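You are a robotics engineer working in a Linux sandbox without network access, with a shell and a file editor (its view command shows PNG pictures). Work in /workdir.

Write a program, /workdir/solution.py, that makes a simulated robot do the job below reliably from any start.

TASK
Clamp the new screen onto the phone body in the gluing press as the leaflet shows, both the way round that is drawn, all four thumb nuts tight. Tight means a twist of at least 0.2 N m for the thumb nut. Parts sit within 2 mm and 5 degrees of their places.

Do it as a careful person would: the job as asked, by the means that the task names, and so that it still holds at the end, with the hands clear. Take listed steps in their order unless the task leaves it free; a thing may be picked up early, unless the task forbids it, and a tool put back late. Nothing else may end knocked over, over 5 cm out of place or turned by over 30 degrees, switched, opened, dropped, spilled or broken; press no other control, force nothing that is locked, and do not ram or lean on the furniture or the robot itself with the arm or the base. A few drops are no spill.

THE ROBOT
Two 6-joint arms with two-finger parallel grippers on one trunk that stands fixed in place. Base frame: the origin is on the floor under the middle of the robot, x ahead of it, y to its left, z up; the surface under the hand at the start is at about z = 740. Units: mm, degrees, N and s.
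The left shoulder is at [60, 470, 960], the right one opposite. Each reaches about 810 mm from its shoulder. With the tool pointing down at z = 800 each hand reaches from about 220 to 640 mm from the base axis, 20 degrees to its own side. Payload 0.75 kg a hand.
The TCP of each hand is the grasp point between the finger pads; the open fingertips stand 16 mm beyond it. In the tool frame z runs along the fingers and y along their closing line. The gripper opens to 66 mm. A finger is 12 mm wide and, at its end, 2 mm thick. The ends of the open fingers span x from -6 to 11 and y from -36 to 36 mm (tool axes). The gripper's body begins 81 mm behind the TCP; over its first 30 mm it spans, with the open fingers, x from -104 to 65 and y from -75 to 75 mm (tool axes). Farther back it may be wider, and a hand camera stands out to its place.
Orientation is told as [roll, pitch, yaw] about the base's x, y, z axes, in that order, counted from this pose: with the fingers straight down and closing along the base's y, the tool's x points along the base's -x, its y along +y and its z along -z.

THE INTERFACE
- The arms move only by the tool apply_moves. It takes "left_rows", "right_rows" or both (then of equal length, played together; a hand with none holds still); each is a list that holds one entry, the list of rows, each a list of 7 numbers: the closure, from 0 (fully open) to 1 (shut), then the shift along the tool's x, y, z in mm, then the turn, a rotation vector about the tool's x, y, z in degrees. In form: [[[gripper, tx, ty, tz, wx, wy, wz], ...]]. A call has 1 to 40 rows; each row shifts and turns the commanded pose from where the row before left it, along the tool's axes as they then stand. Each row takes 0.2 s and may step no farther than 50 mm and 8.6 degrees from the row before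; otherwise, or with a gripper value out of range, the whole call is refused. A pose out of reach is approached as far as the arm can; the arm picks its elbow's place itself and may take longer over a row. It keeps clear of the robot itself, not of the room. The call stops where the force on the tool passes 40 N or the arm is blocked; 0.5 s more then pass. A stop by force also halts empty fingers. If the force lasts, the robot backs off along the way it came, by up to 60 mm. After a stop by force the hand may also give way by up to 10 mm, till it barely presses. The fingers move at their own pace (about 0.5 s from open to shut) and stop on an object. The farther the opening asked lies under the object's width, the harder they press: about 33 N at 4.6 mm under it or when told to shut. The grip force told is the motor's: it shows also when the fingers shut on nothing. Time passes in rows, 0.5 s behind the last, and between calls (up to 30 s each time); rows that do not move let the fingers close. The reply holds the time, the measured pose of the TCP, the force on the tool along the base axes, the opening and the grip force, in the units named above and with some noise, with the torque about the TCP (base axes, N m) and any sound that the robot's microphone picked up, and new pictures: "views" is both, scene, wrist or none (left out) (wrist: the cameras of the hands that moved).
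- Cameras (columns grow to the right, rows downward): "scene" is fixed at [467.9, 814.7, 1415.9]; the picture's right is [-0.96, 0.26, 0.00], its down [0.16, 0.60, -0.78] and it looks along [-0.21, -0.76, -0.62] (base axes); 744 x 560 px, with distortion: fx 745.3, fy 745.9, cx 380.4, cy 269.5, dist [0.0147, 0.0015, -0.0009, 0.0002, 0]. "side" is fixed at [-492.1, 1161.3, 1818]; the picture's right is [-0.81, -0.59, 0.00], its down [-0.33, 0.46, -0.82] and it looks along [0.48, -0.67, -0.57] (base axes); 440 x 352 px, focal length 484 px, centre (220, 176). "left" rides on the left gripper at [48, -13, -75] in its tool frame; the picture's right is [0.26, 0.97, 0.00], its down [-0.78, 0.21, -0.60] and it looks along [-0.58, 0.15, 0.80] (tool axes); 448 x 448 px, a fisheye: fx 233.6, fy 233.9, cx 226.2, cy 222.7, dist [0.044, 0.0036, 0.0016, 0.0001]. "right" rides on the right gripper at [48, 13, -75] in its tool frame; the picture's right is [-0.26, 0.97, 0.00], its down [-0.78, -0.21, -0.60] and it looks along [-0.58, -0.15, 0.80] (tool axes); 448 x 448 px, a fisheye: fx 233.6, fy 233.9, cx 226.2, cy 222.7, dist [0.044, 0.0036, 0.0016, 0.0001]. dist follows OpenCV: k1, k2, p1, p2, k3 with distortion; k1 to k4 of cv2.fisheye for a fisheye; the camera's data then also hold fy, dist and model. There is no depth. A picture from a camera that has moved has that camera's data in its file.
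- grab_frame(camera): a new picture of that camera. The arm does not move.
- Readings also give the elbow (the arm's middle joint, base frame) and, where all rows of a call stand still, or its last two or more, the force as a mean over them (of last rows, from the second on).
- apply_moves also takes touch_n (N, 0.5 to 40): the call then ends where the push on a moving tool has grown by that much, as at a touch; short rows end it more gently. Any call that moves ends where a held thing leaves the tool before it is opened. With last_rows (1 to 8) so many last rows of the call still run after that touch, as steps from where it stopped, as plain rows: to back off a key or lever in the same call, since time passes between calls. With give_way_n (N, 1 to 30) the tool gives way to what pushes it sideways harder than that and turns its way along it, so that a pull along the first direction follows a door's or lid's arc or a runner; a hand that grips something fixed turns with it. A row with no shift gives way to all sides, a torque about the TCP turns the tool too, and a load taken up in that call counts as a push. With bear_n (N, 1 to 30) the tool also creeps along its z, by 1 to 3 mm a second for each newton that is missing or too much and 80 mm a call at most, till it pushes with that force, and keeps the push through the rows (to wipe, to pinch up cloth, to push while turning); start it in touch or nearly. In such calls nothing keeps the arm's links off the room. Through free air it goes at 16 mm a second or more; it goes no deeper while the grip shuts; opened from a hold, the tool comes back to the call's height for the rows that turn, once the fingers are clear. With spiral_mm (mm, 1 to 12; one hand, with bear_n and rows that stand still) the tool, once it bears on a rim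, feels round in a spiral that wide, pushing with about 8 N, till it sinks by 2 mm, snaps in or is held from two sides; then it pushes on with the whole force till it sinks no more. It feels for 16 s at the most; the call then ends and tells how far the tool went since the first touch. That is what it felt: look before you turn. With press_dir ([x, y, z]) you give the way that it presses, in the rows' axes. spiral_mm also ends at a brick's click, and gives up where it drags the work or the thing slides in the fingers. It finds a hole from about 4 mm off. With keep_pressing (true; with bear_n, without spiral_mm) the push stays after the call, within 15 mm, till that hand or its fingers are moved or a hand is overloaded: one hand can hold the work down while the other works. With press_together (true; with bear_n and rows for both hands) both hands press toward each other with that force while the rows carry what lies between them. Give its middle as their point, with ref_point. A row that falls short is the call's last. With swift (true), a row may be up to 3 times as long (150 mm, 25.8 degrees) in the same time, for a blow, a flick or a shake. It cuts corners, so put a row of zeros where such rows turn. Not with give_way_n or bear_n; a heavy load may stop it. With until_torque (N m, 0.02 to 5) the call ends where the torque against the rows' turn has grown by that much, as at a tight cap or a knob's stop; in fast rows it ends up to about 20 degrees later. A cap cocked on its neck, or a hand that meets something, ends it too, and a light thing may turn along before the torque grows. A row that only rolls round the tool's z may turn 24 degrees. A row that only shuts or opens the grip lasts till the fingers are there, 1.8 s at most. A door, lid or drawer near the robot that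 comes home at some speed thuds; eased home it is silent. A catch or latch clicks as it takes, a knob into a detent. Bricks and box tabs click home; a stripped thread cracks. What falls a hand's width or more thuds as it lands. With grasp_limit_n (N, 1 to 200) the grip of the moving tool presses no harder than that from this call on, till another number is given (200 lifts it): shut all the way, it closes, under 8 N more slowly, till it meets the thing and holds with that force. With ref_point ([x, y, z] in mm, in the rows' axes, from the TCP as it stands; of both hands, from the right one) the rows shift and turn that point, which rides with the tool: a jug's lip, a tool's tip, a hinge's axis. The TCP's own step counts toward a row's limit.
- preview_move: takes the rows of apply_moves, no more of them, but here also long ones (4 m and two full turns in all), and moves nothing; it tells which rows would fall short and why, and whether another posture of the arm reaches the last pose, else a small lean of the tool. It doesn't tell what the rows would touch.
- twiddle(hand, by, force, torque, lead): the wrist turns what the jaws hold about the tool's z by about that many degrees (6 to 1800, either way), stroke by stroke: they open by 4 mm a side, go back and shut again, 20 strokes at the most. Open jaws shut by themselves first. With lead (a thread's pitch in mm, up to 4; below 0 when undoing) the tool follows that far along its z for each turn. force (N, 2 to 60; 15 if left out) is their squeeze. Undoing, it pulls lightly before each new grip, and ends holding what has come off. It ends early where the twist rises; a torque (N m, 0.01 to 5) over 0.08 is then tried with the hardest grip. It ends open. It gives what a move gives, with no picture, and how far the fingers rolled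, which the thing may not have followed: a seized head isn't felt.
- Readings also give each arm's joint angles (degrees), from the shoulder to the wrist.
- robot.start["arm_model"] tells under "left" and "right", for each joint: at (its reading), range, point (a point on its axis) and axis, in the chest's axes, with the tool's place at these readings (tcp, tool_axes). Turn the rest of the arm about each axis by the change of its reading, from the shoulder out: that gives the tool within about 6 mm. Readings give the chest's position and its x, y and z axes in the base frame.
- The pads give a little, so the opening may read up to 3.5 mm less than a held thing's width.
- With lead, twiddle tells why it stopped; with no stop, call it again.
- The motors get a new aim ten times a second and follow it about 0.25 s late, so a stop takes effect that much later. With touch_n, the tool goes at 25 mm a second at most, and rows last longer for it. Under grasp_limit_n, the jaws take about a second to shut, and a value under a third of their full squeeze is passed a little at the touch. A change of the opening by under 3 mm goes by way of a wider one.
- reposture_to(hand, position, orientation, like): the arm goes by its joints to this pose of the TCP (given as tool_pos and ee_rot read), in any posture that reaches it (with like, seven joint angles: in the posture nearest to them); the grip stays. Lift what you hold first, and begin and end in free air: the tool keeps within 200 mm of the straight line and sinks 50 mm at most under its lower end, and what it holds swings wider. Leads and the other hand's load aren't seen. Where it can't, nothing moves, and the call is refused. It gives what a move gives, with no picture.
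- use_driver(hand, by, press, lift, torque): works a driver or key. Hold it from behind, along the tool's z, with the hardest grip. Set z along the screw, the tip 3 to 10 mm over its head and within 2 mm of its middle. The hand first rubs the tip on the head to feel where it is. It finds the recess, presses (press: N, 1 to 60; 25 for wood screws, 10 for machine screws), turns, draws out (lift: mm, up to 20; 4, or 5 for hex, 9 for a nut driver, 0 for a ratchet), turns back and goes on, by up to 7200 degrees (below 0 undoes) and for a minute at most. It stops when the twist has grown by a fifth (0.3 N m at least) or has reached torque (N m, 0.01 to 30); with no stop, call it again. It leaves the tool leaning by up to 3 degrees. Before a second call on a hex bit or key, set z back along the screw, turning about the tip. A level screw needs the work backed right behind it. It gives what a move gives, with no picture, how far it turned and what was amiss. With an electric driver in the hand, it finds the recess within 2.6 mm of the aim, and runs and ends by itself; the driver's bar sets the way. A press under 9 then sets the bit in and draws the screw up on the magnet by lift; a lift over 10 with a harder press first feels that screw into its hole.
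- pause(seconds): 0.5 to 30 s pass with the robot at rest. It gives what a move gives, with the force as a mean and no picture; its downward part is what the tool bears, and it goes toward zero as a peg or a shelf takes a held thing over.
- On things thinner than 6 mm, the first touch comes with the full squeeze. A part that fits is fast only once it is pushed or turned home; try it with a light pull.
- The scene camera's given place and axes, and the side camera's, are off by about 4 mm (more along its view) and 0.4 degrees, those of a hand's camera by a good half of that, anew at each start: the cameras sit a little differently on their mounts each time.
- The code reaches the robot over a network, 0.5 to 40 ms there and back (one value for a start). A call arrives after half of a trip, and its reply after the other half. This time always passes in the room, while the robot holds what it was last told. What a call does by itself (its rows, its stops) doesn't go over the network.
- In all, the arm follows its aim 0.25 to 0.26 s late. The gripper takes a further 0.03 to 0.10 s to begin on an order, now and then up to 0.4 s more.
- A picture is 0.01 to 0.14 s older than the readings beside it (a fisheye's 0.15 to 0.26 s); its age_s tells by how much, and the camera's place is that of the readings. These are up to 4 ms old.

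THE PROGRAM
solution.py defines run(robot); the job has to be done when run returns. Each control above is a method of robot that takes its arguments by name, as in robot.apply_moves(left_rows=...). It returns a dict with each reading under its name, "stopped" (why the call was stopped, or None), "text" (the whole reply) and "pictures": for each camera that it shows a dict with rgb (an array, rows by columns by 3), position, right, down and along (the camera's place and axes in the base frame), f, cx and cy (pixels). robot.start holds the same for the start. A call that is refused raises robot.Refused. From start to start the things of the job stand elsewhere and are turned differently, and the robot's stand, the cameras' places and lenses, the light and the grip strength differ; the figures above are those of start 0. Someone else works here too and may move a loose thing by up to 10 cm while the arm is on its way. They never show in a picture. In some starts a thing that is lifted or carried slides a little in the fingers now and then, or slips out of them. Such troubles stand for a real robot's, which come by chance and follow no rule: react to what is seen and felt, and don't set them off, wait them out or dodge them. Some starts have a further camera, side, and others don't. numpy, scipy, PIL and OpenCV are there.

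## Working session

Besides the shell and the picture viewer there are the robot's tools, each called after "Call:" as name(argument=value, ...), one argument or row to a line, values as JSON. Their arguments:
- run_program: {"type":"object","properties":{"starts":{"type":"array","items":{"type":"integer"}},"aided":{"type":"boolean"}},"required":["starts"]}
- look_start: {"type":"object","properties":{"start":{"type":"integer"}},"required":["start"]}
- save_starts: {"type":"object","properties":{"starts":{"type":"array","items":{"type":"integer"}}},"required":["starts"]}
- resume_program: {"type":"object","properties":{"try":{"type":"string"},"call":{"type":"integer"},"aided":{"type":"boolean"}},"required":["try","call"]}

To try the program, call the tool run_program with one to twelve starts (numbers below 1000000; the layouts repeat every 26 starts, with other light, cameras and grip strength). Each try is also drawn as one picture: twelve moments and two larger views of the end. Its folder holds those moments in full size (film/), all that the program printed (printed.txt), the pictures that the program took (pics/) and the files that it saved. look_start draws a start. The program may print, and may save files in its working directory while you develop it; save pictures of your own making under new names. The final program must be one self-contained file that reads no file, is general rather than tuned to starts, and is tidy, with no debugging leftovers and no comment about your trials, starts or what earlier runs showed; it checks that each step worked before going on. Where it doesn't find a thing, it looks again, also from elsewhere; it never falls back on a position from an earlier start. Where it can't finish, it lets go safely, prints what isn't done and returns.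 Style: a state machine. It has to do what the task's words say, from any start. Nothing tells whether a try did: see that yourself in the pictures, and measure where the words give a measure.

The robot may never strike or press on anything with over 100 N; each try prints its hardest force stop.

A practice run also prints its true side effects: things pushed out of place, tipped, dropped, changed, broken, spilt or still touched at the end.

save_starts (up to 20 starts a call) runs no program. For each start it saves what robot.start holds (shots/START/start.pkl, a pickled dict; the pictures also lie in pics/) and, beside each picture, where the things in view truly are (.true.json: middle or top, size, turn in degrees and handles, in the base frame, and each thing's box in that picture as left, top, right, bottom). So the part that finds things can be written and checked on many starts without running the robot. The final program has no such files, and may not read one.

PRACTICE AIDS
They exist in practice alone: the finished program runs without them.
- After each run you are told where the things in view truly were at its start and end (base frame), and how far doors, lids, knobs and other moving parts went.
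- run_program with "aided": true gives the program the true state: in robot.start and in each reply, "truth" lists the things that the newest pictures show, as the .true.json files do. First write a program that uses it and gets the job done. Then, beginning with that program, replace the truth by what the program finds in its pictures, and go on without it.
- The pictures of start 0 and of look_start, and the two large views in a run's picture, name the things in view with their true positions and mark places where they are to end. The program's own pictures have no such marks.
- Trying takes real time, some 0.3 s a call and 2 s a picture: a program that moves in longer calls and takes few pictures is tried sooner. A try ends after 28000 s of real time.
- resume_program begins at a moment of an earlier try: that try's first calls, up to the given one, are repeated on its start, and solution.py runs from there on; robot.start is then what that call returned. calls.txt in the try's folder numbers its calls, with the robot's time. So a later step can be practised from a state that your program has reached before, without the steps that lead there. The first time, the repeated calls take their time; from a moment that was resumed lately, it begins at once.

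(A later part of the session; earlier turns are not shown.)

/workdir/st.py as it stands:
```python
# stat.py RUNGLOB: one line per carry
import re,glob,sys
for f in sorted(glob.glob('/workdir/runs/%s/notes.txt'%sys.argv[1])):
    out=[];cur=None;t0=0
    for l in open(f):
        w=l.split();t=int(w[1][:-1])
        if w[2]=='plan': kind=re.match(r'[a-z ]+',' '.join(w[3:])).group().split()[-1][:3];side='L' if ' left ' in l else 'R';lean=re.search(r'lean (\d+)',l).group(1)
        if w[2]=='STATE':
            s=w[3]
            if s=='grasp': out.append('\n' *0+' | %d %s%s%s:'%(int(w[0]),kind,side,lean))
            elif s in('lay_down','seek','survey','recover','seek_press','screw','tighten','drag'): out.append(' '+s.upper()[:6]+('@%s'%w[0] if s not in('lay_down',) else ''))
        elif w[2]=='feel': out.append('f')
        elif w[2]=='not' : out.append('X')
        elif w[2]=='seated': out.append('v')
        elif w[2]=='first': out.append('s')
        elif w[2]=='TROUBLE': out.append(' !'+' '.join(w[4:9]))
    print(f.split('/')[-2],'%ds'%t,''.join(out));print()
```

Call:
run_program(
  starts=[130,131,135,136,140,144,145,147,148,149,150,152],
)

```text
start 130: the program ran to its end; ended at 1493 s after 1044 calls; force stops 0; side effects: none; picture: runs/029_start130/film.png
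truly, at the start (base frame, mm): press base middle [470.0, 66.0, 767.0], turned -87.0 degrees; corner block middle [552.0, -234.0, 748.0], turned -60.0 degrees; nylon washer middle [281.0, -162.0, 755.0], turned -90.0 degrees; corner block middle [430.0, -111.0, 753.0], turned -127.0 degrees; nylon washer middle [347.0, -162.0, 755.0], turned -90.0 degrees; corner block middle [273.0, -104.0, 753.0], turned -167.0 degrees; nylon washer middle [413.0, -162.0, 755.0], turned -90.0 degrees; corner block middle [370.0, -69.0, 752.0], turned 93.0 degrees; nylon washer middle [479.0, -162.0, 755.0], turned -90.0 degrees; silicone pad middle [287.0, 328.0, 755.0], turned 3.0 degrees; silicone pad middle [441.0, 335.0, 755.0], turned 3.0 degrees; phone body middle [445.0, 245.0, 757.0], turned -177.0 degrees; new screen middle [291.0, 238.0, 754.0], turned -177.0 degrees; pressure plate middle [288.0, 75.0, 756.0], turned -78.0 degrees; thumb nut middle [471.0, -260.0, 747.0], turned -70.0 degrees; thumb nut middle [432.0, -209.0, 752.0], turned 49.0 degrees
truly, at the end (base frame, mm): press base middle [469.0, 67.0, 767.0], turned -85.0 degrees; corner block middle [493.0, 131.0, 762.0], turned 5.0 degrees; nylon washer middle [444.0, -27.0, 785.0], turned -111.0 degrees; corner block middle [503.0, 7.0, 762.0], turned -85.0 degrees; nylon washer middle [496.0, 162.0, 785.0], turned -66.0 degrees; corner block middle [446.0, 2.0, 762.0], turned -175.0 degrees; nylon washer middle [428.0, 156.0, 785.0], turned -4.0 degrees; corner block middle [436.0, 127.0, 762.0], turned 95.0 degrees; nylon washer middle [511.0, -22.0, 785.0], turned -64.0 degrees; silicone pad middle [470.0, 68.0, 772.0], turned -85.0 degrees; silicone pad middle [469.0, 67.0, 756.0], turned -85.0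 degrees; phone body middle [469.0, 66.0, 763.0], turned -85.0 degrees; new screen middle [469.0, 67.0, 768.0], turned -85.0 degrees; pressure plate middle [469.0, 67.0, 791.0], turned -86.0 degrees; thumb nut middle [443.0, -28.0, 794.0], turned 60.0 degrees; thumb nut middle [496.0, 161.0, 794.0], turned -75.0 degrees
14 47s TROUBLE the corner block is not where it was
220 337s TROUBLE the left arm was stopped: stopped in row 11 (left hand): the held thing left the tool; the commanded pose is now the measured one
856 1289s TROUBLE the right arm was stopped: stopped in row 1 (right hand): the held thing left the tool; the commanded pose is now the measured one
cpu 69 s

start 131: the program ran to its end; ended at 1444 s after 986 calls; force stops 0; side effects: none; picture: runs/029_start131/film.png
truly, at the start (base frame, mm): press base middle [492.0, 5.0, 767.0], turned -92.0 degrees; corner block middle [473.0, -303.0, 748.0], turned -109.0 degrees; nylon washer middle [331.0, -212.0, 755.0], turned -90.0 degrees; corner block middle [546.0, -289.0, 748.0], turned -149.0 degrees; nylon washer middle [397.0, -212.0, 755.0], turned -90.0 degrees; corner block middle [394.0, -253.0, 753.0], turned -108.0 degrees; nylon washer middle [463.0, -212.0, 755.0], turned -90.0 degrees; corner block middle [640.0, -278.0, 748.0], turned 129.0 degrees; nylon washer middle [529.0, -212.0, 755.0], turned -90.0 degrees; silicone pad middle [357.0, 284.0, 755.0], turned 0.0 degrees; silicone pad middle [511.0, 283.0, 755.0], turned 0.0 degrees; phone body middle [511.0, 193.0, 757.0], turned 180.0 degrees; new screen middle [357.0, 194.0, 754.0], turned 180.0 degrees; pressure plate middle [330.0, 0.0, 756.0], turned -85.0 degrees; thumb nut middle [306.0, -304.0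, 747.0], turned -117.0 degrees; thumb nut middle [318.0, -256.0, 752.0], turned -178.0 degrees
truly, at the end (base frame, mm): press base middle [487.0, 5.0, 767.0], turned -94.0 degrees; corner block middle [462.0, 69.0, 762.0], turned 86.0 degrees; nylon washer middle [526.0, 95.0, 785.0], turned -73.0 degrees; corner block middle [454.0, -56.0, 762.0], turned 176.0 degrees; nylon washer middle [447.0, -85.0, 785.0], turned -72.0 degrees; corner block middle [511.0, -59.0, 762.0], turned -94.0 degrees; nylon washer middle [514.0, -90.0, 785.0], turned -75.0 degrees; corner block middle [519.0, 65.0, 762.0], turned -3.0 degrees; nylon washer middle [458.0, 98.0, 785.0], turned -28.0 degrees; silicone pad middle [487.0, 5.0, 756.0], turned 87.0 degrees; silicone pad middle [487.0, 5.0, 772.0], turned 86.0 degrees; phone body middle [487.0, 4.0, 763.0], turned -94.0 degrees; new screen middle [486.0, 5.0, 768.0], turned -94.0 degrees; pressure plate middle [486.0, 5.0, 791.0], turned -94.0 degrees; thumb nut middle [458.0, 99.0, 794.0], turned 68.0 degrees; thumb nut middle [526.0, 94.0, 794.0], turned -56.0 degrees
935 1373s TROUBLE the left arm was stopped: stopped in row 1 (left hand): the held thing left the tool; the commanded pose is now the measured one
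cpu 68 s

start 135: the program ran to its end; ended at 1363 s after 857 calls; force stops 0; side effects: none; picture: runs/029_start135/film.png
truly, at the start (base frame, mm): press base middle [523.0, 61.0, 767.0], turned -88.0 degrees; corner block middle [367.0, -205.0, 753.0], turned -93.0 degrees; nylon washer middle [331.0, -162.0, 755.0], turned -90.0 degrees; corner block middle [383.0, -93.0, 753.0], turned 20.0 degrees; nylon washer middle [397.0, -162.0, 755.0], turned -90.0 degrees; corner block middle [619.0, -222.0, 748.0], turned -100.0 degrees; nylon washer middle [463.0, -162.0, 755.0], turned -90.0 degrees; corner block middle [531.0, -98.0, 753.0], turned -180.0 degrees; nylon washer middle [529.0, -162.0, 755.0], turned -90.0 degrees; silicone pad middle [341.0, 315.0, 755.0], turned 3.0 degrees; silicone pad middle [495.0, 323.0, 755.0], turned 3.0 degrees; phone body middle [499.0, 233.0, 757.0], turned -177.0 degrees; new screen middle [346.0, 225.0, 754.0], turned -177.0 degrees; pressure plate middle [372.0, 61.0, 756.0], turned -99.0 degrees; thumb nut middle [303.0, -233.0, 747.0], turned -168.0 degrees; thumb nut middle [669.0, -214.0, 747.0], turned 42.0 degrees
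truly, at the end (base frame, mm): press base middle [519.0, 62.0, 767.0], turned -89.0 degrees; corner block middle [491.0, -1.0, 762.0], turned -179.0 degrees; nylon washer middle [551.0, 154.0, 785.0], turned -33.0 degrees; corner block middle [546.0, 124.0, 762.0], turned 0.0 degrees; nylon washer middle [483.0, 153.0, 785.0], turned -155.0 degrees; corner block middle [547.0, 0.0, 762.0], turned -89.0 degrees; nylon washer middle [487.0, -31.0, 785.0], turned -67.0 degrees; corner block middle [489.0, 123.0, 762.0], turned 91.0 degrees; nylon washer middle [554.0, -30.0, 785.0], turned -80.0 degrees; silicone pad middle [519.0, 61.0, 772.0], turned 91.0 degrees; silicone pad middle [518.0, 62.0, 756.0], turned -89.0 degrees; phone body middle [519.0, 61.0, 763.0], turned -89.0 degrees; new screen middle [518.0, 62.0, 768.0], turned -89.0 degrees; pressure plate middle [519.0, 61.0, 791.0], turned 91.0 degrees; thumb nut middle [303.0, -233.0, 747.0], turned -168.0 degrees; thumb nut middle [554.0, -30.0, 794.0], turned 96.0 degrees
Not done: 4 x thumb nut
cpu 107 s

start 136: the program ran to its end; ended at 1404 s after 945 calls; force stops 0; side effects: none; picture: runs/029_start136/film.png
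truly, at the start (base frame, mm): press base middle [464.0, -35.0, 767.0], turned -87.0 degrees; corner block middle [440.0, -316.0, 753.0], turned -49.0 degrees; nylon washer middle [284.0, -256.0, 755.0], turned -93.0 degrees; corner block middle [588.0, -326.0, 748.0], turned -67.0 degrees; nylon washer middle [350.0, -259.0, 755.0], turned -93.0 degrees; corner block middle [421.0, -223.0, 753.0], turned -82.0 degrees; nylon washer middle [416.0, -262.0, 755.0], turned -93.0 degrees; corner block middle [343.0, -186.0, 753.0], turned 161.0 degrees; nylon washer middle [482.0, -265.0, 755.0], turned -93.0 degrees; silicone pad middle [315.0, 215.0, 755.0], turned 3.0 degrees; silicone pad middle [468.0, 223.0, 755.0], turned 3.0 degrees; phone body middle [473.0, 133.0, 757.0], turned -177.0 degrees; new screen middle [319.0, 126.0, 754.0], turned -177.0 degrees; pressure plate middle [287.0, -38.0, 756.0], turned -92.0 degrees; thumb nut middle [371.0, -316.0, 752.0], turned -33.0 degrees; thumb nut middle [497.0, -327.0, 752.0], turned -154.0 degrees
truly, at the end (base frame, mm): press base middle [459.0, -36.0, 767.0], turned -88.0 degrees; corner block middle [428.0, 25.0, 762.0], turned 92.0 degrees; nylon washer middle [488.0, 57.0, 785.0], turned -67.0 degrees; corner block middle [484.0, 27.0, 762.0], turned 3.0 degrees; nylon washer middle [428.0, -130.0, 785.0], turned -65.0 degrees; corner block middle [490.0, -97.0, 762.0], turned -88.0 degrees; nylon washer middle [496.0, -127.0, 785.0], turned -71.0 degrees; corner block middle [433.0, -100.0, 762.0], turned -177.0 degrees; nylon washer middle [421.0, 54.0, 785.0], turned -36.0 degrees; silicone pad middle [458.0, -37.0, 756.0], turned 92.0 degrees; silicone pad middle [460.0, -37.0, 772.0], turned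 92.0 degrees; phone body middle [459.0, -36.0, 763.0], turned -87.0 degrees; new screen middle [458.0, -36.0, 768.0], turned -88.0 degrees; pressure plate middle [458.0, -35.0, 791.0], turned -88.0 degrees; thumb nut middle [489.0, 57.0, 794.0], turned 112.0 degrees; thumb nut middle [497.0, -127.0, 794.0], turned 50.0 degrees
492 713s TROUBLE the right arm was stopped: stopped in row 11 (right hand): the held thing left the tool; the commanded pose is now the measured one
cpu 72 s

start 140: the program ran to its end; ended at 1493 s after 946 calls; force stops 0; side effects: none; picture: runs/029_start140/film.png
truly, at the start (base frame, mm): press base middle [505.0, 15.0, 767.0], turned -90.0 degrees; corner block middle [406.0, -299.0, 748.0], turned 174.0 degrees; nylon washer middle [331.0, -212.0, 755.0], turned -90.0 degrees; corner block middle [298.0, -302.0, 748.0], turned -115.0 degrees; nylon washer middle [397.0, -212.0, 755.0], turned -90.0 degrees; corner block middle [661.0, -240.0, 748.0], turned 141.0 degrees; nylon washer middle [463.0, -212.0, 755.0], turned -90.0 degrees; corner block middle [502.0, -122.0, 753.0], turned 99.0 degrees; nylon washer middle [529.0, -212.0, 755.0], turned -90.0 degrees; silicone pad middle [354.0, 283.0, 755.0], turned -4.0 degrees; silicone pad middle [507.0, 273.0, 755.0], turned -4.0 degrees; phone body middle [501.0, 183.0, 757.0], turned 176.0 degrees; new screen middle [348.0, 194.0, 754.0], turned 176.0 degrees; pressure plate middle [336.0, 10.0, 756.0], turned -95.0 degrees; thumb nut middle [356.0, -289.0, 747.0], turned -93.0 degrees; thumb nut middle [721.0, -242.0, 747.0], turned -172.0 degrees
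truly, at the end (base frame, mm): press base middle [499.0, 15.0, 767.0], turned -95.0 degrees; corner block middle [522.0, -50.0, 762.0], turned -95.0 degrees; nylon washer middle [540.0, 103.0, 785.0], turned -59.0 degrees; corner block middle [466.0, -45.0, 762.0], turned 175.0 degrees; nylon washer middle [525.0, -80.0, 785.0], turned -74.0 degrees; corner block middle [532.0, 75.0, 762.0], turned -4.0 degrees; nylon washer middle [472.0, 109.0, 785.0], turned -28.0 degrees; corner block middle [475.0, 79.0, 762.0], turned 86.0 degrees; silicone pad middle [500.0, 14.0, 756.0], turned 86.0 degrees; silicone pad middle [499.0, 16.0, 772.0], turned -95.0 degrees; phone body middle [499.0, 15.0, 763.0], turned -95.0 degrees; new screen middle [499.0, 14.0, 768.0], turned -94.0 degrees; pressure plate middle [499.0, 16.0, 791.0], turned -95.0 degrees; thumb nut middle [458.0, -74.0, 794.0], turned 101.0 degrees; thumb nut middle [472.0, 109.0, 794.0], turned -119.0 degrees; thumb nut middle [525.0, -79.0, 794.0], turned 93.0 degrees
cpu 66 s

start 144: the program ran to its end; ended at 843 s after 540 calls; force stops 0; side effects: none; picture: runs/029_start144/film.png
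truly, at the start (base frame, mm): press base middle [566.0, 7.0, 767.0], turned -88.0 degrees; corner block middle [403.0, -134.0, 753.0], turned -55.0 degrees; nylon washer middle [381.0, -212.0, 755.0], turned -90.0 degrees; corner block middle [685.0, -308.0, 748.0], turned 19.0 degrees; nylon washer middle [447.0, -212.0, 755.0], turned -90.0 degrees; corner block middle [507.0, -259.0, 753.0], turned -141.0 degrees; nylon washer middle [513.0, -212.0, 755.0], turned -90.0 degrees; corner block middle [580.0, -148.0, 753.0], turned 180.0 degrees; nylon washer middle [579.0, -212.0, 755.0], turned -90.0 degrees; silicone pad middle [396.0, 277.0, 755.0], turned 1.0 degrees; silicone pad middle [550.0, 279.0, 755.0], turned 1.0 degrees; phone body middle [550.0, 189.0, 757.0], turned -179.0 degrees; new screen middle [396.0, 187.0, 754.0], turned -179.0 degrees; pressure plate middle [424.0, 32.0, 756.0], turned -91.0 degrees; thumb nut middle [454.0, -138.0, 752.0], turned 163.0 degrees; thumb nut middle [415.0, -290.0, 747.0], turned 139.0 degrees
truly, at the end (base frame, mm): press base middle [549.0, 9.0, 767.0], turned -89.0 degrees; corner block middle [521.0, -54.0, 762.0], turned -179.0 degrees; nylon washer middle [516.0, -83.0, 785.0], turned -82.0 degrees; corner block middle [519.0, 71.0, 762.0], turned 91.0 degrees; nylon washer middle [582.0, 102.0, 785.0], turned -6.0 degrees; corner block middle [578.0, -53.0, 762.0], turned -89.0 degrees; nylon washer middle [531.0, -184.0, 754.0], turned 35.0 degrees; corner block middle [576.0, 72.0, 762.0], turned 1.0 degrees; nylon washer middle [513.0, 101.0, 785.0], turned -17.0 degrees; silicone pad middle [549.0, 8.0, 756.0], turned 91.0 degrees; silicone pad middle [549.0, 9.0, 772.0], turned -89.0 degrees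; phone body middle [548.0, 8.0, 763.0], turned -89.0 degrees; new screen middle [549.0, 8.0, 768.0], turned -88.0 degrees; pressure plate middle [548.0, 10.0, 791.0], turned -89.0 degrees; thumb nut middle [491.0, -160.0, 752.0], turned 151.0 degrees; thumb nut middle [415.0, -290.0, 747.0], turned 139.0 degrees
386 571s TROUBLE the fingers missed the washer
Not done: 1 x washer
Not done: 4 x thumb nut
cpu 91 s

start 145: the program ran to its end; ended at 1461 s after 989 calls; force stops 0; side effects: none; picture: runs/029_start145/film.png
truly, at the start (base frame, mm): press base middle [500.0, -23.0, 767.0], turned -88.0 degrees; corner block middle [372.0, -195.0, 753.0], turned -18.0 degrees; nylon washer middle [331.0, -262.0, 755.0], turned -90.0 degrees; corner block middle [384.0, -301.0, 753.0], turned -97.0 degrees; nylon washer middle [397.0, -262.0, 755.0], turned -90.0 degrees; corner block middle [449.0, -213.0, 753.0], turned 56.0 degrees; nylon washer middle [463.0, -262.0, 755.0], turned -90.0 degrees; corner block middle [542.0, -177.0, 753.0], turned -102.0 degrees; nylon washer middle [529.0, -262.0, 755.0], turned -90.0 degrees; silicone pad middle [366.0, 234.0, 755.0], turned -1.0 degrees; silicone pad middle [520.0, 233.0, 755.0], turned -1.0 degrees; phone body middle [519.0, 143.0, 757.0], turned 179.0 degrees; new screen middle [365.0, 144.0, 754.0], turned 179.0 degrees; pressure plate middle [342.0, -38.0, 756.0], turned -92.0 degrees; thumb nut middle [646.0, -326.0, 747.0], turned -1.0 degrees; thumb nut middle [305.0, -203.0, 752.0], turned 169.0 degrees
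truly, at the end (base frame, mm): press base middle [495.0, -24.0, 767.0], turned -89.0 degrees; corner block middle [465.0, 38.0, 762.0], turned 91.0 degrees; nylon washer middle [526.0, 69.0, 785.0], turned -22.0 degrees; corner block middle [522.0, 39.0, 762.0], turned 2.0 degrees; corner block middle [469.0, -87.0, 762.0], turned -178.0 degrees; corner block middle [526.0, -85.0, 762.0], turned -89.0 degrees; silicone pad middle [496.0, -23.0, 756.0], turned 92.0 degrees; silicone pad middle [495.0, -23.0, 772.0], turned -88.0 degrees; phone body middle [496.0, -24.0, 763.0], turned -88.0 degrees; new screen middle [495.0, -24.0, 768.0], turned -88.0 degrees; pressure plate middle [495.0, -24.0, 791.0], turned -88.0 degrees; thumb nut middle [532.0, -115.0, 794.0], turned 131.0 degrees; thumb nut middle [527.0, 69.0, 794.0], turned -85.0 degrees; thumb nut middle [464.0, -116.0, 794.0], turned 101.0 degrees; thumb nut middle [459.0, 67.0, 794.0], turned 146.0 degrees; loudspeaker middle [319.0, 495.0, 755.0], turned -87.0 degrees
cpu 65 s

start 147: the program ran to its end; ended at 1741 s after 1181 calls; force stops 0; side effects: none; picture: runs/029_start147/film.png
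truly, at the start (base frame, mm): press base middle [507.0, 75.0, 767.0], turned -87.0 degrees; corner block middle [384.0, -256.0, 748.0], turned 169.0 degrees; nylon washer middle [321.0, -159.0, 755.0], turned -88.0 degrees; corner block middle [335.0, -88.0, 753.0], turned 68.0 degrees; nylon washer middle [386.0, -157.0, 755.0], turned -88.0 degrees; corner block middle [422.0, -83.0, 753.0], turned 152.0 degrees; nylon washer middle [452.0, -155.0, 755.0], turned -88.0 degrees; corner block middle [480.0, -94.0, 753.0], turned -155.0 degrees; nylon washer middle [518.0, -153.0, 755.0], turned -88.0 degrees; silicone pad middle [347.0, 326.0, 755.0], turned 1.0 degrees; silicone pad middle [501.0, 328.0, 755.0], turned 1.0 degrees; phone body middle [502.0, 238.0, 757.0], turned -179.0 degrees; new screen middle [348.0, 236.0, 754.0], turned -179.0 degrees; pressure plate middle [354.0, 70.0, 756.0], turned -104.0 degrees; thumb nut middle [406.0, -196.0, 752.0], turned 113.0 degrees; thumb nut middle [489.0, -256.0, 747.0], turned 64.0 degrees
truly, at the end (base frame, mm): press base middle [491.0, 71.0, 767.0], turned -91.0 degrees; corner block middle [517.0, 8.0, 762.0], turned -91.0 degrees; nylon washer middle [526.0, 162.0, 785.0], turned -58.0 degrees; corner block middle [520.0, 133.0, 762.0], turned -2.0 degrees; nylon washer middle [522.0, -22.0, 785.0], turned -26.0 degrees; corner block middle [461.0, 9.0, 762.0], turned 178.0 degrees; nylon washer middle [454.0, -20.0, 785.0], turned -70.0 degrees; corner block middle [464.0, 134.0, 762.0], turned 88.0 degrees; silicone pad middle [491.0, 71.0, 772.0], turned 88.0 degrees; silicone pad middle [491.0, 71.0, 756.0], turned -91.0 degrees; phone body middle [491.0, 70.0, 763.0], turned -91.0 degrees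; new screen middle [490.0, 71.0, 768.0], turned -91.0 degrees; pressure plate middle [490.0, 70.0, 791.0], turned -91.0 degrees; thumb nut middle [459.0, 164.0, 794.0], turned -40.0 degrees; thumb nut middle [454.0, -20.0, 794.0], turned 144.0 degrees; thumb nut middle [522.0, -22.0, 794.0], turned -161.0 degrees
325 476s TROUBLE the washer is not where it was
394 567s TROUBLE the washer is not in the fingers
cpu 67 s

start 148: the program ran to its end; ended at 1571 s after 1048 calls; force stops 1, the hardest at 40 N; side effects: none; picture: runs/029_start148/film.png
truly, at the start (base frame, mm): press base middle [488.0, 20.0, 767.0], turned -88.0 degrees; corner block middle [312.0, -169.0, 753.0], turned 58.0 degrees; nylon washer middle [331.0, -212.0, 755.0], turned -90.0 degrees; corner block middle [396.0, -152.0, 753.0], turned 0.0 degrees; nylon washer middle [397.0, -212.0, 755.0], turned -90.0 degrees; corner block middle [453.0, -132.0, 753.0], turned -136.0 degrees; nylon washer middle [463.0, -212.0, 755.0], turned -90.0 degrees; corner block middle [530.0, -149.0, 753.0], turned 180.0 degrees; nylon washer middle [529.0, -212.0, 755.0], turned -90.0 degrees; silicone pad middle [342.0, 275.0, 755.0], turned 3.0 degrees; silicone pad middle [496.0, 283.0, 755.0], turned 3.0 degrees; phone body middle [501.0, 193.0, 757.0], turned -177.0 degrees; new screen middle [347.0, 185.0, 754.0], turned -177.0 degrees; pressure plate middle [344.0, 22.0, 756.0], turned -99.0 degrees; thumb nut middle [379.0, -257.0, 752.0], turned 90.0 degrees; thumb nut middle [469.0, -265.0, 752.0], turned 70.0 degrees
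truly, at the end (base frame, mm): press base middle [482.0, 19.0, 767.0], turned -86.0 degrees; corner block middle [506.0, 83.0, 762.0], turned 5.0 degrees; nylon washer middle [442.0, 109.0, 785.0], turned -21.0 degrees; corner block middle [515.0, -41.0, 762.0], turned -86.0 degrees; nylon washer middle [454.0, -75.0, 785.0], turned -67.0 degrees; corner block middle [450.0, 80.0, 762.0], turned 94.0 degrees; nylon washer middle [510.0, 113.0, 785.0], turned -10.0 degrees; corner block middle [458.0, -45.0, 762.0], turned -176.0 degrees; silicone pad middle [483.0, 19.0, 756.0], turned 94.0 degrees; silicone pad middle [483.0, 19.0, 772.0], turned -86.0 degrees; phone body middle [483.0, 18.0, 763.0], turned -86.0 degrees; new screen middle [482.0, 19.0, 768.0], turned -86.0 degrees; pressure plate middle [481.0, 20.0, 791.0], turned -86.0 degrees; thumb nut middle [442.0, 109.0, 794.0], turned -95.0 degrees; thumb nut middle [522.0, -70.0, 794.0], turned 155.0 degrees; thumb nut middle [454.0, -75.0, 794.0], turned 119.0 degrees
451 658s TROUBLE the thumb nut is not where it was
554 865s TROUBLE the left arm was stopped: out of reach
622 990s TROUBLE the right arm was stopped: stopped in row 2 (right hand): the force on the tool passed its limit at 40 N (the readings are from after the stop); the commanded pose is now the measured one
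cpu 74 s

start 149: the program ran to its end; ended at 1518 s after 1016 calls; force stops 0; side effects: none; picture: runs/029_start149/film.png
truly, at the start (base frame, mm): press base middle [457.0, 71.0, 767.0], turned -86.0 degrees; corner block middle [262.0, -108.0, 753.0], turned -40.0 degrees; nylon washer middle [281.0, -162.0, 755.0], turned -90.0 degrees; corner block middle [274.0, -256.0, 748.0], turned 85.0 degrees; nylon washer middle [347.0, -162.0, 755.0], turned -90.0 degrees; corner block middle [539.0, -211.0, 748.0], turned 178.0 degrees; nylon washer middle [413.0, -162.0, 755.0], turned -90.0 degrees; corner block middle [376.0, -211.0, 753.0], turned -7.0 degrees; nylon washer middle [479.0, -162.0, 755.0], turned -90.0 degrees; silicone pad middle [308.0, 332.0, 755.0], turned 1.0 degrees; silicone pad middle [462.0, 334.0, 755.0], turned 1.0 degrees; phone body middle [463.0, 244.0, 757.0], turned -179.0 degrees; new screen middle [309.0, 242.0, 754.0], turned -179.0 degrees; pressure plate middle [311.0, 67.0, 756.0], turned -95.0 degrees; thumb nut middle [400.0, -111.0, 752.0], turned 145.0 degrees; thumb nut middle [272.0, -209.0, 752.0], turned -97.0 degrees
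truly, at the end (base frame, mm): press base middle [449.0, 70.0, 767.0], turned -89.0 degrees; corner block middle [477.0, 133.0, 762.0], turned 1.0 degrees; nylon washer middle [417.0, -23.0, 785.0], turned -116.0 degrees; corner block middle [479.0, 9.0, 762.0], turned -89.0 degrees; nylon washer middle [482.0, 162.0, 785.0], turned -51.0 degrees; corner block middle [422.0, 8.0, 762.0], turned -179.0 degrees; nylon washer middle [414.0, 161.0, 785.0], turned -12.0 degrees; corner block middle [420.0, 132.0, 762.0], turned 91.0 degrees; nylon washer middle [486.0, -21.0, 785.0], turned -69.0 degrees; silicone pad middle [450.0, 71.0, 772.0], turned -89.0 degrees; silicone pad middle [449.0, 70.0, 756.0], turned 91.0 degrees; phone body middle [448.0, 70.0, 763.0], turned -89.0 degrees; new screen middle [448.0, 71.0, 768.0], turned -89.0 degrees; pressure plate middle [450.0, 70.0, 791.0], turned -89.0 degrees; thumb nut middle [414.0, 162.0, 794.0], turned -29.0 degrees; thumb nut middle [482.0, 163.0, 794.0], turned 113.0 degrees
47 100s TROUBLE the corner block is not where it was
146 245s TROUBLE the silicone pad is not where it was
cpu 71 s

start 150: the program ran to its end; ended at 1399 s after 918 calls; force stops 0; side effects: none; picture: runs/029_start150/film.png
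truly, at the start (base frame, mm): press base middle [492.0, -36.0, 767.0], turned -89.0 degrees; corner block middle [385.0, -311.0, 753.0], turned 172.0 degrees; nylon washer middle [331.0, -262.0, 755.0], turned -90.0 degrees; corner block middle [537.0, -354.0, 748.0], turned 163.0 degrees; nylon washer middle [397.0, -262.0, 755.0], turned -90.0 degrees; corner block middle [298.0, -183.0, 753.0], turned 0.0 degrees; nylon washer middle [463.0, -262.0, 755.0], turned -90.0 degrees; corner block middle [412.0, -185.0, 753.0], turned -93.0 degrees; nylon washer middle [529.0, -262.0, 755.0], turned -90.0 degrees; silicone pad middle [366.0, 225.0, 755.0], turned -3.0 degrees; silicone pad middle [520.0, 218.0, 755.0], turned -3.0 degrees; phone body middle [516.0, 128.0, 757.0], turned 177.0 degrees; new screen middle [362.0, 135.0, 754.0], turned 177.0 degrees; pressure plate middle [323.0, -34.0, 756.0], turned -91.0 degrees; thumb nut middle [336.0, -302.0, 752.0], turned -118.0 degrees; thumb nut middle [451.0, -349.0, 747.0], turned 44.0 degrees
truly, at the end (base frame, mm): press base middle [485.0, -37.0, 767.0], turned -89.0 degrees; corner block middle [456.0, 25.0, 762.0], turned 91.0 degrees; nylon washer middle [520.0, -128.0, 785.0], turned -95.0 degrees; corner block middle [458.0, -100.0, 762.0], turned -179.0 degrees; nylon washer middle [453.0, -129.0, 785.0], turned -63.0 degrees; corner block middle [513.0, 26.0, 762.0], turned 1.0 degrees; nylon washer middle [518.0, 56.0, 785.0], turned -24.0 degrees; corner block middle [515.0, -99.0, 762.0], turned -89.0 degrees; nylon washer middle [449.0, 54.0, 785.0], turned -52.0 degrees; silicone pad middle [486.0, -38.0, 756.0], turned 91.0 degrees; silicone pad middle [486.0, -36.0, 772.0], turned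 -89.0 degrees; phone body middle [485.0, -37.0, 763.0], turned -89.0 degrees; new screen middle [484.0, -38.0, 768.0], turned -89.0 degrees; pressure plate middle [485.0, -37.0, 791.0], turned -89.0 degrees; thumb nut middle [521.0, -128.0, 794.0], turned 50.0 degrees; thumb nut middle [453.0, -129.0, 794.0], turned -124.0 degrees
cpu 70 s

start 152: the program ran to its end; ended at 564 s after 276 calls; force stops 0; side effects: none; picture: runs/029_start152/film.png
truly, at the start (base frame, mm): press base middle [453.0, 64.0, 767.0], turned -76.0 degrees; corner block middle [280.0, -258.0, 748.0], turned -74.0 degrees; nylon washer middle [281.0, -162.0, 755.0], turned -90.0 degrees; corner block middle [638.0, -206.0, 748.0], turned -16.0 degrees; nylon washer middle [347.0, -162.0, 755.0], turned -90.0 degrees; corner block middle [441.0, -96.0, 753.0], turned 64.0 degrees; nylon washer middle [413.0, -162.0, 755.0], turned -90.0 degrees; corner block middle [565.0, -205.0, 748.0], turned 125.0 degrees; nylon washer middle [479.0, -162.0, 755.0], turned -90.0 degrees; silicone pad middle [284.0, 324.0, 755.0], turned 3.0 degrees; silicone pad middle [438.0, 332.0, 755.0], turned 3.0 degrees; phone body middle [443.0, 242.0, 757.0], turned -177.0 degrees; new screen middle [289.0, 234.0, 754.0], turned -177.0 degrees; pressure plate middle [296.0, 51.0, 756.0], turned -88.0 degrees; thumb nut middle [262.0, -109.0, 752.0], turned 39.0 degrees; thumb nut middle [454.0, -248.0, 747.0], turned 20.0 degrees
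truly, at the end (base frame, mm): press base middle [453.0, 64.0, 767.0], turned -76.0 degrees; corner block middle [495.0, 11.0, 762.0], turned -76.0 degrees; nylon washer middle [281.0, -162.0, 755.0], turned -90.0 degrees; corner block middle [410.0, 118.0, 762.0], turned 104.0 degrees; nylon washer middle [347.0, -162.0, 755.0], turned -90.0 degrees; corner block middle [440.0, -3.0, 762.0], turned -166.0 degrees; nylon washer middle [413.0, -162.0, 755.0], turned -90.0 degrees; corner block middle [465.0, 132.0, 762.0], turned 14.0 degrees; nylon washer middle [479.0, -162.0, 755.0], turned -90.0 degrees; silicone pad middle [284.0, 324.0, 755.0], turned 3.0 degrees; silicone pad middle [452.0, 65.0, 756.0], turned -76.0 degrees; phone body middle [452.0, 65.0, 763.0], turned -76.0 degrees; new screen middle [432.0, 70.0, 772.0], turned -80.0 degrees; pressure plate middle [296.0, 51.0, 756.0], turned -88.0 degrees; thumb nut middle [262.0, -109.0, 752.0], turned 39.0 degrees; thumb nut middle [454.0, -248.0, 747.0], turned 20.0 degrees
235 394s TROUBLE the left arm was stopped: stopped in row 20 (left hand): the held thing left the tool; the commanded pose is now the measured one
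Not done: 1 x screen
Not done: 1 x silicone pad
Not done: 1 x pressure plate
Not done: 4 x washer
Not done: 4 x thumb nut
cpu 91 s
```

```bash
cd /workdir; for s in 135 144 152; do python st.py 029_start$s; done; cat seg.py; cat show2.py
```

```text
029_start135 1360s  SURVEY@2 | 13 bloL21:ffffXv | 53 bloR21:v | 76 bloR7: LAY_DO | 96 bloL0:v | 124 bloR33:v | 153 padL14:v | 175 bodL14:v | 198 scrL14:v | 216 padL14:XXXXv SEEK@266 | 268 plaL14:v | 291 wasR14:v | 315 wasR21:ffv | 342 wasL33:fv | 375 wasL39:v | 404 nutR14:sv SCREW@426 | 527 nutL39:sv SCREW@551 | 594 nutR27:sv SCREW@617 SURVEY@826 SURVEY@836 SURVEY@846 SURVEY@856

029_start144 840s  SURVEY@2 SEEK@35 | 37 bloR7: LAY_DO | 54 bloL27:fv | 78 bloR27:fv | 105 bloR14:ffv | 136 bloR14: LAY_DO | 152 bloL14:v | 174 padL39:ffffXXffv | 228 bodL0: LAY_DO | 245 bodL33:v | 264 scrL33:XXXv | 304 padL27:XXXv | 353 plaL39:v | 378 wasR7: !fingers missed the washer RECOVE@386 | 389 wasR7: LAY_DO | 410 wasL14:v | 434 wasR7:v | 455 wasR21: LAY_DO | 480 wasL14:v SEEK@507 SURVEY@512 SURVEY@521 SURVEY@530 SURVEY@539

029_start152 561s  SURVEY@2 | 12 bloR0: LAY_DO | 30 bloL14:ffv SEEK@57 | 59 bloR7:v | 81 bloR0: LAY_DO | 99 bloL0:v SEEK@126 | 128 bloR33: LAY_DO | 153 bloL0:v | 176 padL0:v | 197 bodL0:v | 216 scrL0: !left arm was stopped: stopped RECOVE@235 SEEK@239 SURVEY@241

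# seg.py run a b: compact notes
import sys,glob,re
for arg in sys.argv[1:]:
    run,a,b=arg.split(':')
    if '_' not in run: run=sorted(glob.glob('runs/*_start'+run))[-1][5:]
    print('==',arg)
    for l in open(f'runs/{run}/notes.txt'):
        n=int(l.split()[0])
        if int(a)<=n<=int(b):
            l=re.sub(r'^(\d+) \d+s +',r'\1 ',l.rstrip());l=re.sub(r'(\d\.\d)\d',r'\1',l) if not re.search('hold|follow|check|tighten|turned',l) else l
            print(re.sub(r' +',' ',l).replace('[ ','[').replace(' ]',']')[:150])
# show2.py run:n[z] ...: pictures of several runs, smaller
exec(open('fw.py').read())
ims=[];C={}
for a in sys.argv[1:]:
    run,n=a.split(':');z='z' in n;nom='n' in n;n=int(n.strip('zn'))
    if '_' not in run: run=sorted(glob.glob('runs/*_start'+run))[-1][5:]
    if run not in C: C[run]=log(run),stream(f'runs/{run}/keep.pkl')
    L,K=C[run];o=unpack(L[n])
    for side,p in o['pictures'].items():
        if side not in HANDS: continue
        marks=[(*d['marks'],'%s %.2f %s'%(d['what'],d['share'],'%.2f'%d['extra'] if d['what']=='find' else '')) for t,k,d in K if k==n and t=='trace' and d['side']==side and not nom]
        im=overlay(p['rgb'],marks,2.5)[225:225+500,310:310+500].copy() if z else overlay(p['rgb'],marks,500/448)[:500,:500].copy()
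        cv2.putText(im,a,(5,490),0,.7,(0,255,255),2);ims.append(im)
c=3 if len(ims)>4 or len(ims)==3 else 2 if len(ims)>1 else 1
while len(ims)%c: ims.append(ims[0]*0)
cv2.imwrite('v/s.png',np.vstack([np.hstack(ims[i:i+c]) for i in range(0,len(ims),c)]))
```

```bash
cd /workdir && python seg.py 152:214:280 | cut -c1-170; python show2.py 152:232 152:234 152:240 152:242 152:243 152:245
```

```text
== 152:214:280
215 STATE check
215 follow press 0.75 302 [-0.38 -0.09 1.29 -0.02 0.06 -0.07]
215 check phone body 0.79 271 [-0.4 -0.8 0.88 0.11 0.93 0.16]
215 STATE choose
215 plan screen [286.5 237.8 753.6] left cost 0.5 lean 0 width 58 place [0. 0.]
215 STATE approach
216 found off by [-2.4 -1.3 -1.2] lean 0
216 plan screen [284.0 236.4 752.3] left cost 0.5 lean 0 width 58 place [0. 0.]
216 STATE grasp
217 follow screen 0.94 284 [-0.27 0.55 0.23 -0.11 -0.03 -0.02]
218 aim 0 [3.5 -4.2 0. -1.0 -1.1 -0.0] height 7.8
219 aim 1 [0.4 -0.8 0. -0.6 -0.0 0.2] height 8.0
219 lower: left 8.0 pushed 0.0 [-2.8 3.0]
220 lower: left 4.9 pushed 0.0 [-1.9 3.7]
221 lower: left 2.2 pushed 0.0 [-0.5 2.4]
222 lower: left 1.2 pushed 1.0 [-0.2 2.5]
223 lower: left -2.2 pushed 0.0 [1.5 0.5]
224 aim 0 [2.4 -2.4 0. -1.1 -0.6 0.1] height 11.3
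225 aim 1 [0.8 -1.7 0. -0.6 -0.2 -0.3] height 11.6
226 aim 2 [1.1 -1.3 0. -0.4 -0.2 -0.2] height 11.7
227 aim 3 [1.1 -1.3 0. -0.4 -0.2 -0.2] height 11.8
228 aim 4 [-0.9 0.3 0. 0.1 0.2 -0.1] height 11.9
228 lower: left 11.9 pushed 0.0 [-5.6 5.9]
229 lower: left 8.6 pushed 0.0 [-4.3 3.9]
230 lower: left 4.8 pushed 0.0 [-2.7 2.4]
231 lower: left 0.8 pushed 0.0 [-1.3 1.2]
232 lower: left -0.6 pushed 0.0 [-0.7 0.2]
233 gripped 57.0 [0.7 -0.2 0.5 -0.1 -0.4 -0.0]
234 hold screen 0.80 226 [-0.16 -0.15 0.86 -0.02 0.07 -0.26]
234 overhang 2.5
234 STATE insert
235 stopped stopped in row 20 (left hand): the held thing left the tool; the commanded pose is now the measured one
235 TROUBLE the left arm was stopped: stopped in row 20 (left hand): the held thing left the tool; the commanded pose is now the measured one
235 STATE recover
239 STATE seek
240 follow press 0.81 254 [-0.28 -0.54 -0.64 -0.04 0.15 0.18]
240 STATE choose
240 plan screen [423.3 71.4 773.7] left cost 1000.0 lean 0 width 58 place [0. 0.]
240 STATE inspect
241 follow press 0.79 201 [1.5 0.62 0.38 0.09 -0.1 -0.]
241 inspected [427.0 70.1 770.6] -79.8
241 plan screen [427.0 70.1 770.6] left cost 1000.0 lean 0 width 58 place [0. 0.]
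241 STATE survey
242 follow press 0.79 403 [-1.34 0.31 0.23 -0.01 0.26 0.1]
243 follow press 0.80 407 [0.51 -2. -1.02 -0.28 -0.17 0.08]
244 follow press 0.80 136 [-0.14 0.33 -0.03 0.05 0.04 -0.07]
245 follow press 0.76 354 [1.66 1.07 0.25 0.02 -0.08 -0.06]
247 follow press 0.77 403 [-0.54 -0.03 1.28 0.2 0.17 0.04]
248 follow press 0.75 70 [-0.8 -1.39 -0.47 -0.16 0.08 0.12]
249 follow press 0.91 197 [1.09 2.48 -0.39 0.19 -0.18 -0.08]
249 loose [('e pad', [279.0, 326.0, 751.0], 1.7), ('creen', [426.0, 70.0, 771.0], 1.8), ('plate', [291.0, 52.0, 741.0], 1.7), ('asher', [275.0, -162.0
249 STATE choose
249 plan screen [426.4 70.1 770.7] left cost 1000.0 lean 0 width 58 place [0. 0.]
249 STATE inspect
251 follow press 0.82 210 [0.28 0.14 0.28 -0.05 -0.05 -0.1]
251 inspected [433.3 73.6 760.0] -79.6
251 plan screen [433.3 73.6 760.0] left cost 1.6 lean 0 width 58 place [0. 0.]
251 STATE choose
251 plan screen [433.3 73.6 760.0] left cost 1.6 lean 0 width 58 place [0. 0.]
251 STATE approach
252 found off by [-6.0 -3.3 10.2] lean 6
252 plan screen [427.2 70.2 770.3] left cost 1000.0 lean 0 width 58 place [0. 0.]
252 STATE inspect
253 follow press 0.83 209 [-0.5 -0.14 0.21 -0.06 0.08 0.01]
253 inspected [433.0 73.5 760.2] -79.8
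253 plan screen [433.0 73.5 760.2] left cost 1.6 lean 0 width 58 place [0. 0.]
253 STATE choose
253 plan screen [433.0 73.5 760.2] left cost 1.6 lean 0 width 58 place [0. 0.]
253 STATE approach
254 found off by [-5.4 -4.0 9.9] lean 6
254 plan screen [427.6 69.4 770.2] left cost 1000.0 lean 0 width 58 place [0. 0.]
254 STATE inspect
255 follow press 0.81 214 [-0.24 -0.02 -0. -0.11 0.04 -0.02]
255 inspected [432.5 73.5 760.6] -79.8
255 plan screen [432.5 73.5 760.6] left cost 1.6 lean 0 width 58 place [0. 0.]
255 STATE choose
255 plan screen [432.5 73.5 760.6] left cost 1.6 lean 0 width 58 place [0. 0.]
255 STATE approach
256 found off by [-5.3 -3.4 9.8] lean 6
256 plan screen [427.2 70.0 770.4] left cost 1000.0 lean 0 width 58 place [0. 0.]
256 STATE inspect
257 follow press 0.81 220 [-0.25 -0.29 -0.04 -0.14 0.06 0.04]
257 inspected [432.2 73.2 760.8] -80.0
257 plan screen [432.2 73.2 760.8] left cost 1.6 lean 0 width 58 place [0. 0.]
257 STATE choose
257 plan screen [432.2 73.2 760.8] left cost 1.6 lean 0 width 58 place [0. 0.]
257 STATE approach
258 found off by [-5.1 -3.4 9.6] lean 6
258 plan screen [427.1 69.7 770.4] left cost 1000.0 lean 0 width 58 place [0. 0.]
258 STATE inspect
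259 follow press 0.81 220 [-0.37 -0. -0.07 -0.1 0.14 0.15]
259 inspected [432.4 73.2 760.5] -79.9
259 plan screen [432.4 73.2 760.5] left cost 1.6 lean 0 width 58 place [0. 0.]
259 STATE choose
259 plan screen [432.4 73.2 760.5] left cost 1.6 lean 0 width 58 place [0. 0.]
259 STATE approach
260 found off by [-5.3 -3.2 9.8] lean 6
260 plan screen [427.1 70.0 770.3] left cost 1000.0 lean 0 width 58 place [0. 0.]
260 STATE inspect
261 follow press 0.82 235 [-0.18 -0.08 0.06 -0.14 0.02 0.1]
261 inspected [432.1 73.1 760.9] -79.9
261 plan screen [432.1 73.1 760.9] left cost 1.6 lean 0 width 58 place [0. 0.]
261 STATE choose
261 plan screen [432.1 73.1 760.9] left cost 1.6 lean 0 width 58 place [0. 0.]
261 STATE approach
262 found off by [-5.2 -3.4 9.3] lean 6
262 plan screen [426.9 69.7 770.3] left cost 1000.0 lean 0 width 58 place [0. 0.]
262 STATE inspect
263 follow press 0.79 217 [-0.49 0.25 0.08 -0.09 0.18 0.06]
263 inspected [432.3 73.3 760.5] -79.9
263 plan screen [432.3 73.3 760.5] left cost 1.6 lean 0 width 58 place [0. 0.]
263 STATE choose
263 plan screen [432.3 73.3 760.5] left cost 1.6 lean 0 width 58 place [0. 0.]
263 STATE approach
264 found off by [-5.0 -3.7 9.6] lean 6
264 plan screen [427.3 69.5 770.2] left cost 1000.0 lean 0 width 58 place [0. 0.]
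264 STATE inspect
265 follow press 0.82 236 [-0.36 0. -0. -0.1 0.06 0.1]
265 inspected [432.1 73.0 760.7] -79.9
265 plan screen [432.1 73.0 760.7] left cost 1.6 lean 0 width 58 place [0. 0.]
265 STATE choose
265 plan screen [432.1 73.0 760.7] left cost 1.6 lean 0 width 58 place [0. 0.]
265 STATE approach
266 found off by [-5.2 -3.4 9.2] lean 6
266 plan screen [426.9 69.6 770.0] left cost 1000.0 lean 0 width 58 place [0. 0.]
266 STATE inspect
267 follow press 0.80 222 [0.05 -0.73 -0.24 -0.17 0.05 -0.06]
267 inspected [432.2 72.9 760.8] -80.0
267 plan screen [432.2 72.9 760.8] left cost 1.6 lean 0 width 58 place [0. 0.]
267 STATE choose
267 plan screen [432.2 72.9 760.8] left cost 1.6 lean 0 width 58 place [0. 0.]
267 STATE approach
268 found off by [-4.8 -3.2 9.3] lean 6
268 plan screen [427.3 69.6 770.1] left cost 1000.0 lean 0 width 58 place [0. 0.]
268 STATE inspect
269 follow press 0.82 225 [-0.53 -0.7 -0.26 -0.23 0.16 -0.03]
269 inspected [432.1 73.1 760.6] -80.0
269 plan screen [432.1 73.1 760.6] left cost 1.6 lean 0 width 58 place [0. 0.]
269 STATE choose
269 plan screen [432.1 73.1 760.6] left cost 1.6 lean 0 width 58 place [0. 0.]
269 STATE approach
270 found off by [-5.1 -3.0 9.6] lean 6
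270 plan screen [426.9 70.0 770.2] left cost 1000.0 lean 0 width 58 place [0. 0.]
270 STATE inspect
271 follow press 0.81 228 [-0.21 0.35 0.13 -0.04 0.03 0.05]
271 inspected [432.1 72.9 760.7] -80.0
271 plan screen [432.1 72.9 760.7] left cost 1.6 lean 0 width 58 place [0. 0.]
271 STATE choose
271 plan screen [432.1 72.9 760.7] left cost 1.6 lean 0 width 58 place [0. 0.]
271 STATE approach
272 found off by [-4.9 -3.5 9.5] lean 6
272 plan screen [427.2 69.4 770.2] left cost 1000.0 lean 0 width 58 place [0. 0.]
272 STATE inspect
273 follow press 0.79 216 [-0.32 -0.15 -0. -0.12 0.11 0.06]
273 inspected [432.2 72.9 760.7] -79.9
273 plan screen [432.2 72.9 760.7] left cost 1.6 lean 0 width 58 place [0. 0.]
273 STATE choose
273 plan screen [432.2 72.9 760.7] left cost 1.6 lean 0 width 58 place [0. 0.]
273 STATE approach
274 found off by [-5.1 -3.4 9.1] lean 6
274 plan screen [427.0 69.4 769.8] left cost 1000.0 lean 0 width 58 place [0. 0.]
274 STATE inspect
275 follow press 0.79 230 [-0.2 -0.33 -0.19 -0.17 0.06 0.1]
275 inspected [431.9 72.8 760.8] -79.9
275 plan screen [431.9 72.8 760.8] left cost 1.6 lean 0 width 58 place [0. 0.]
275 STATE choose
275 STATE finish
```

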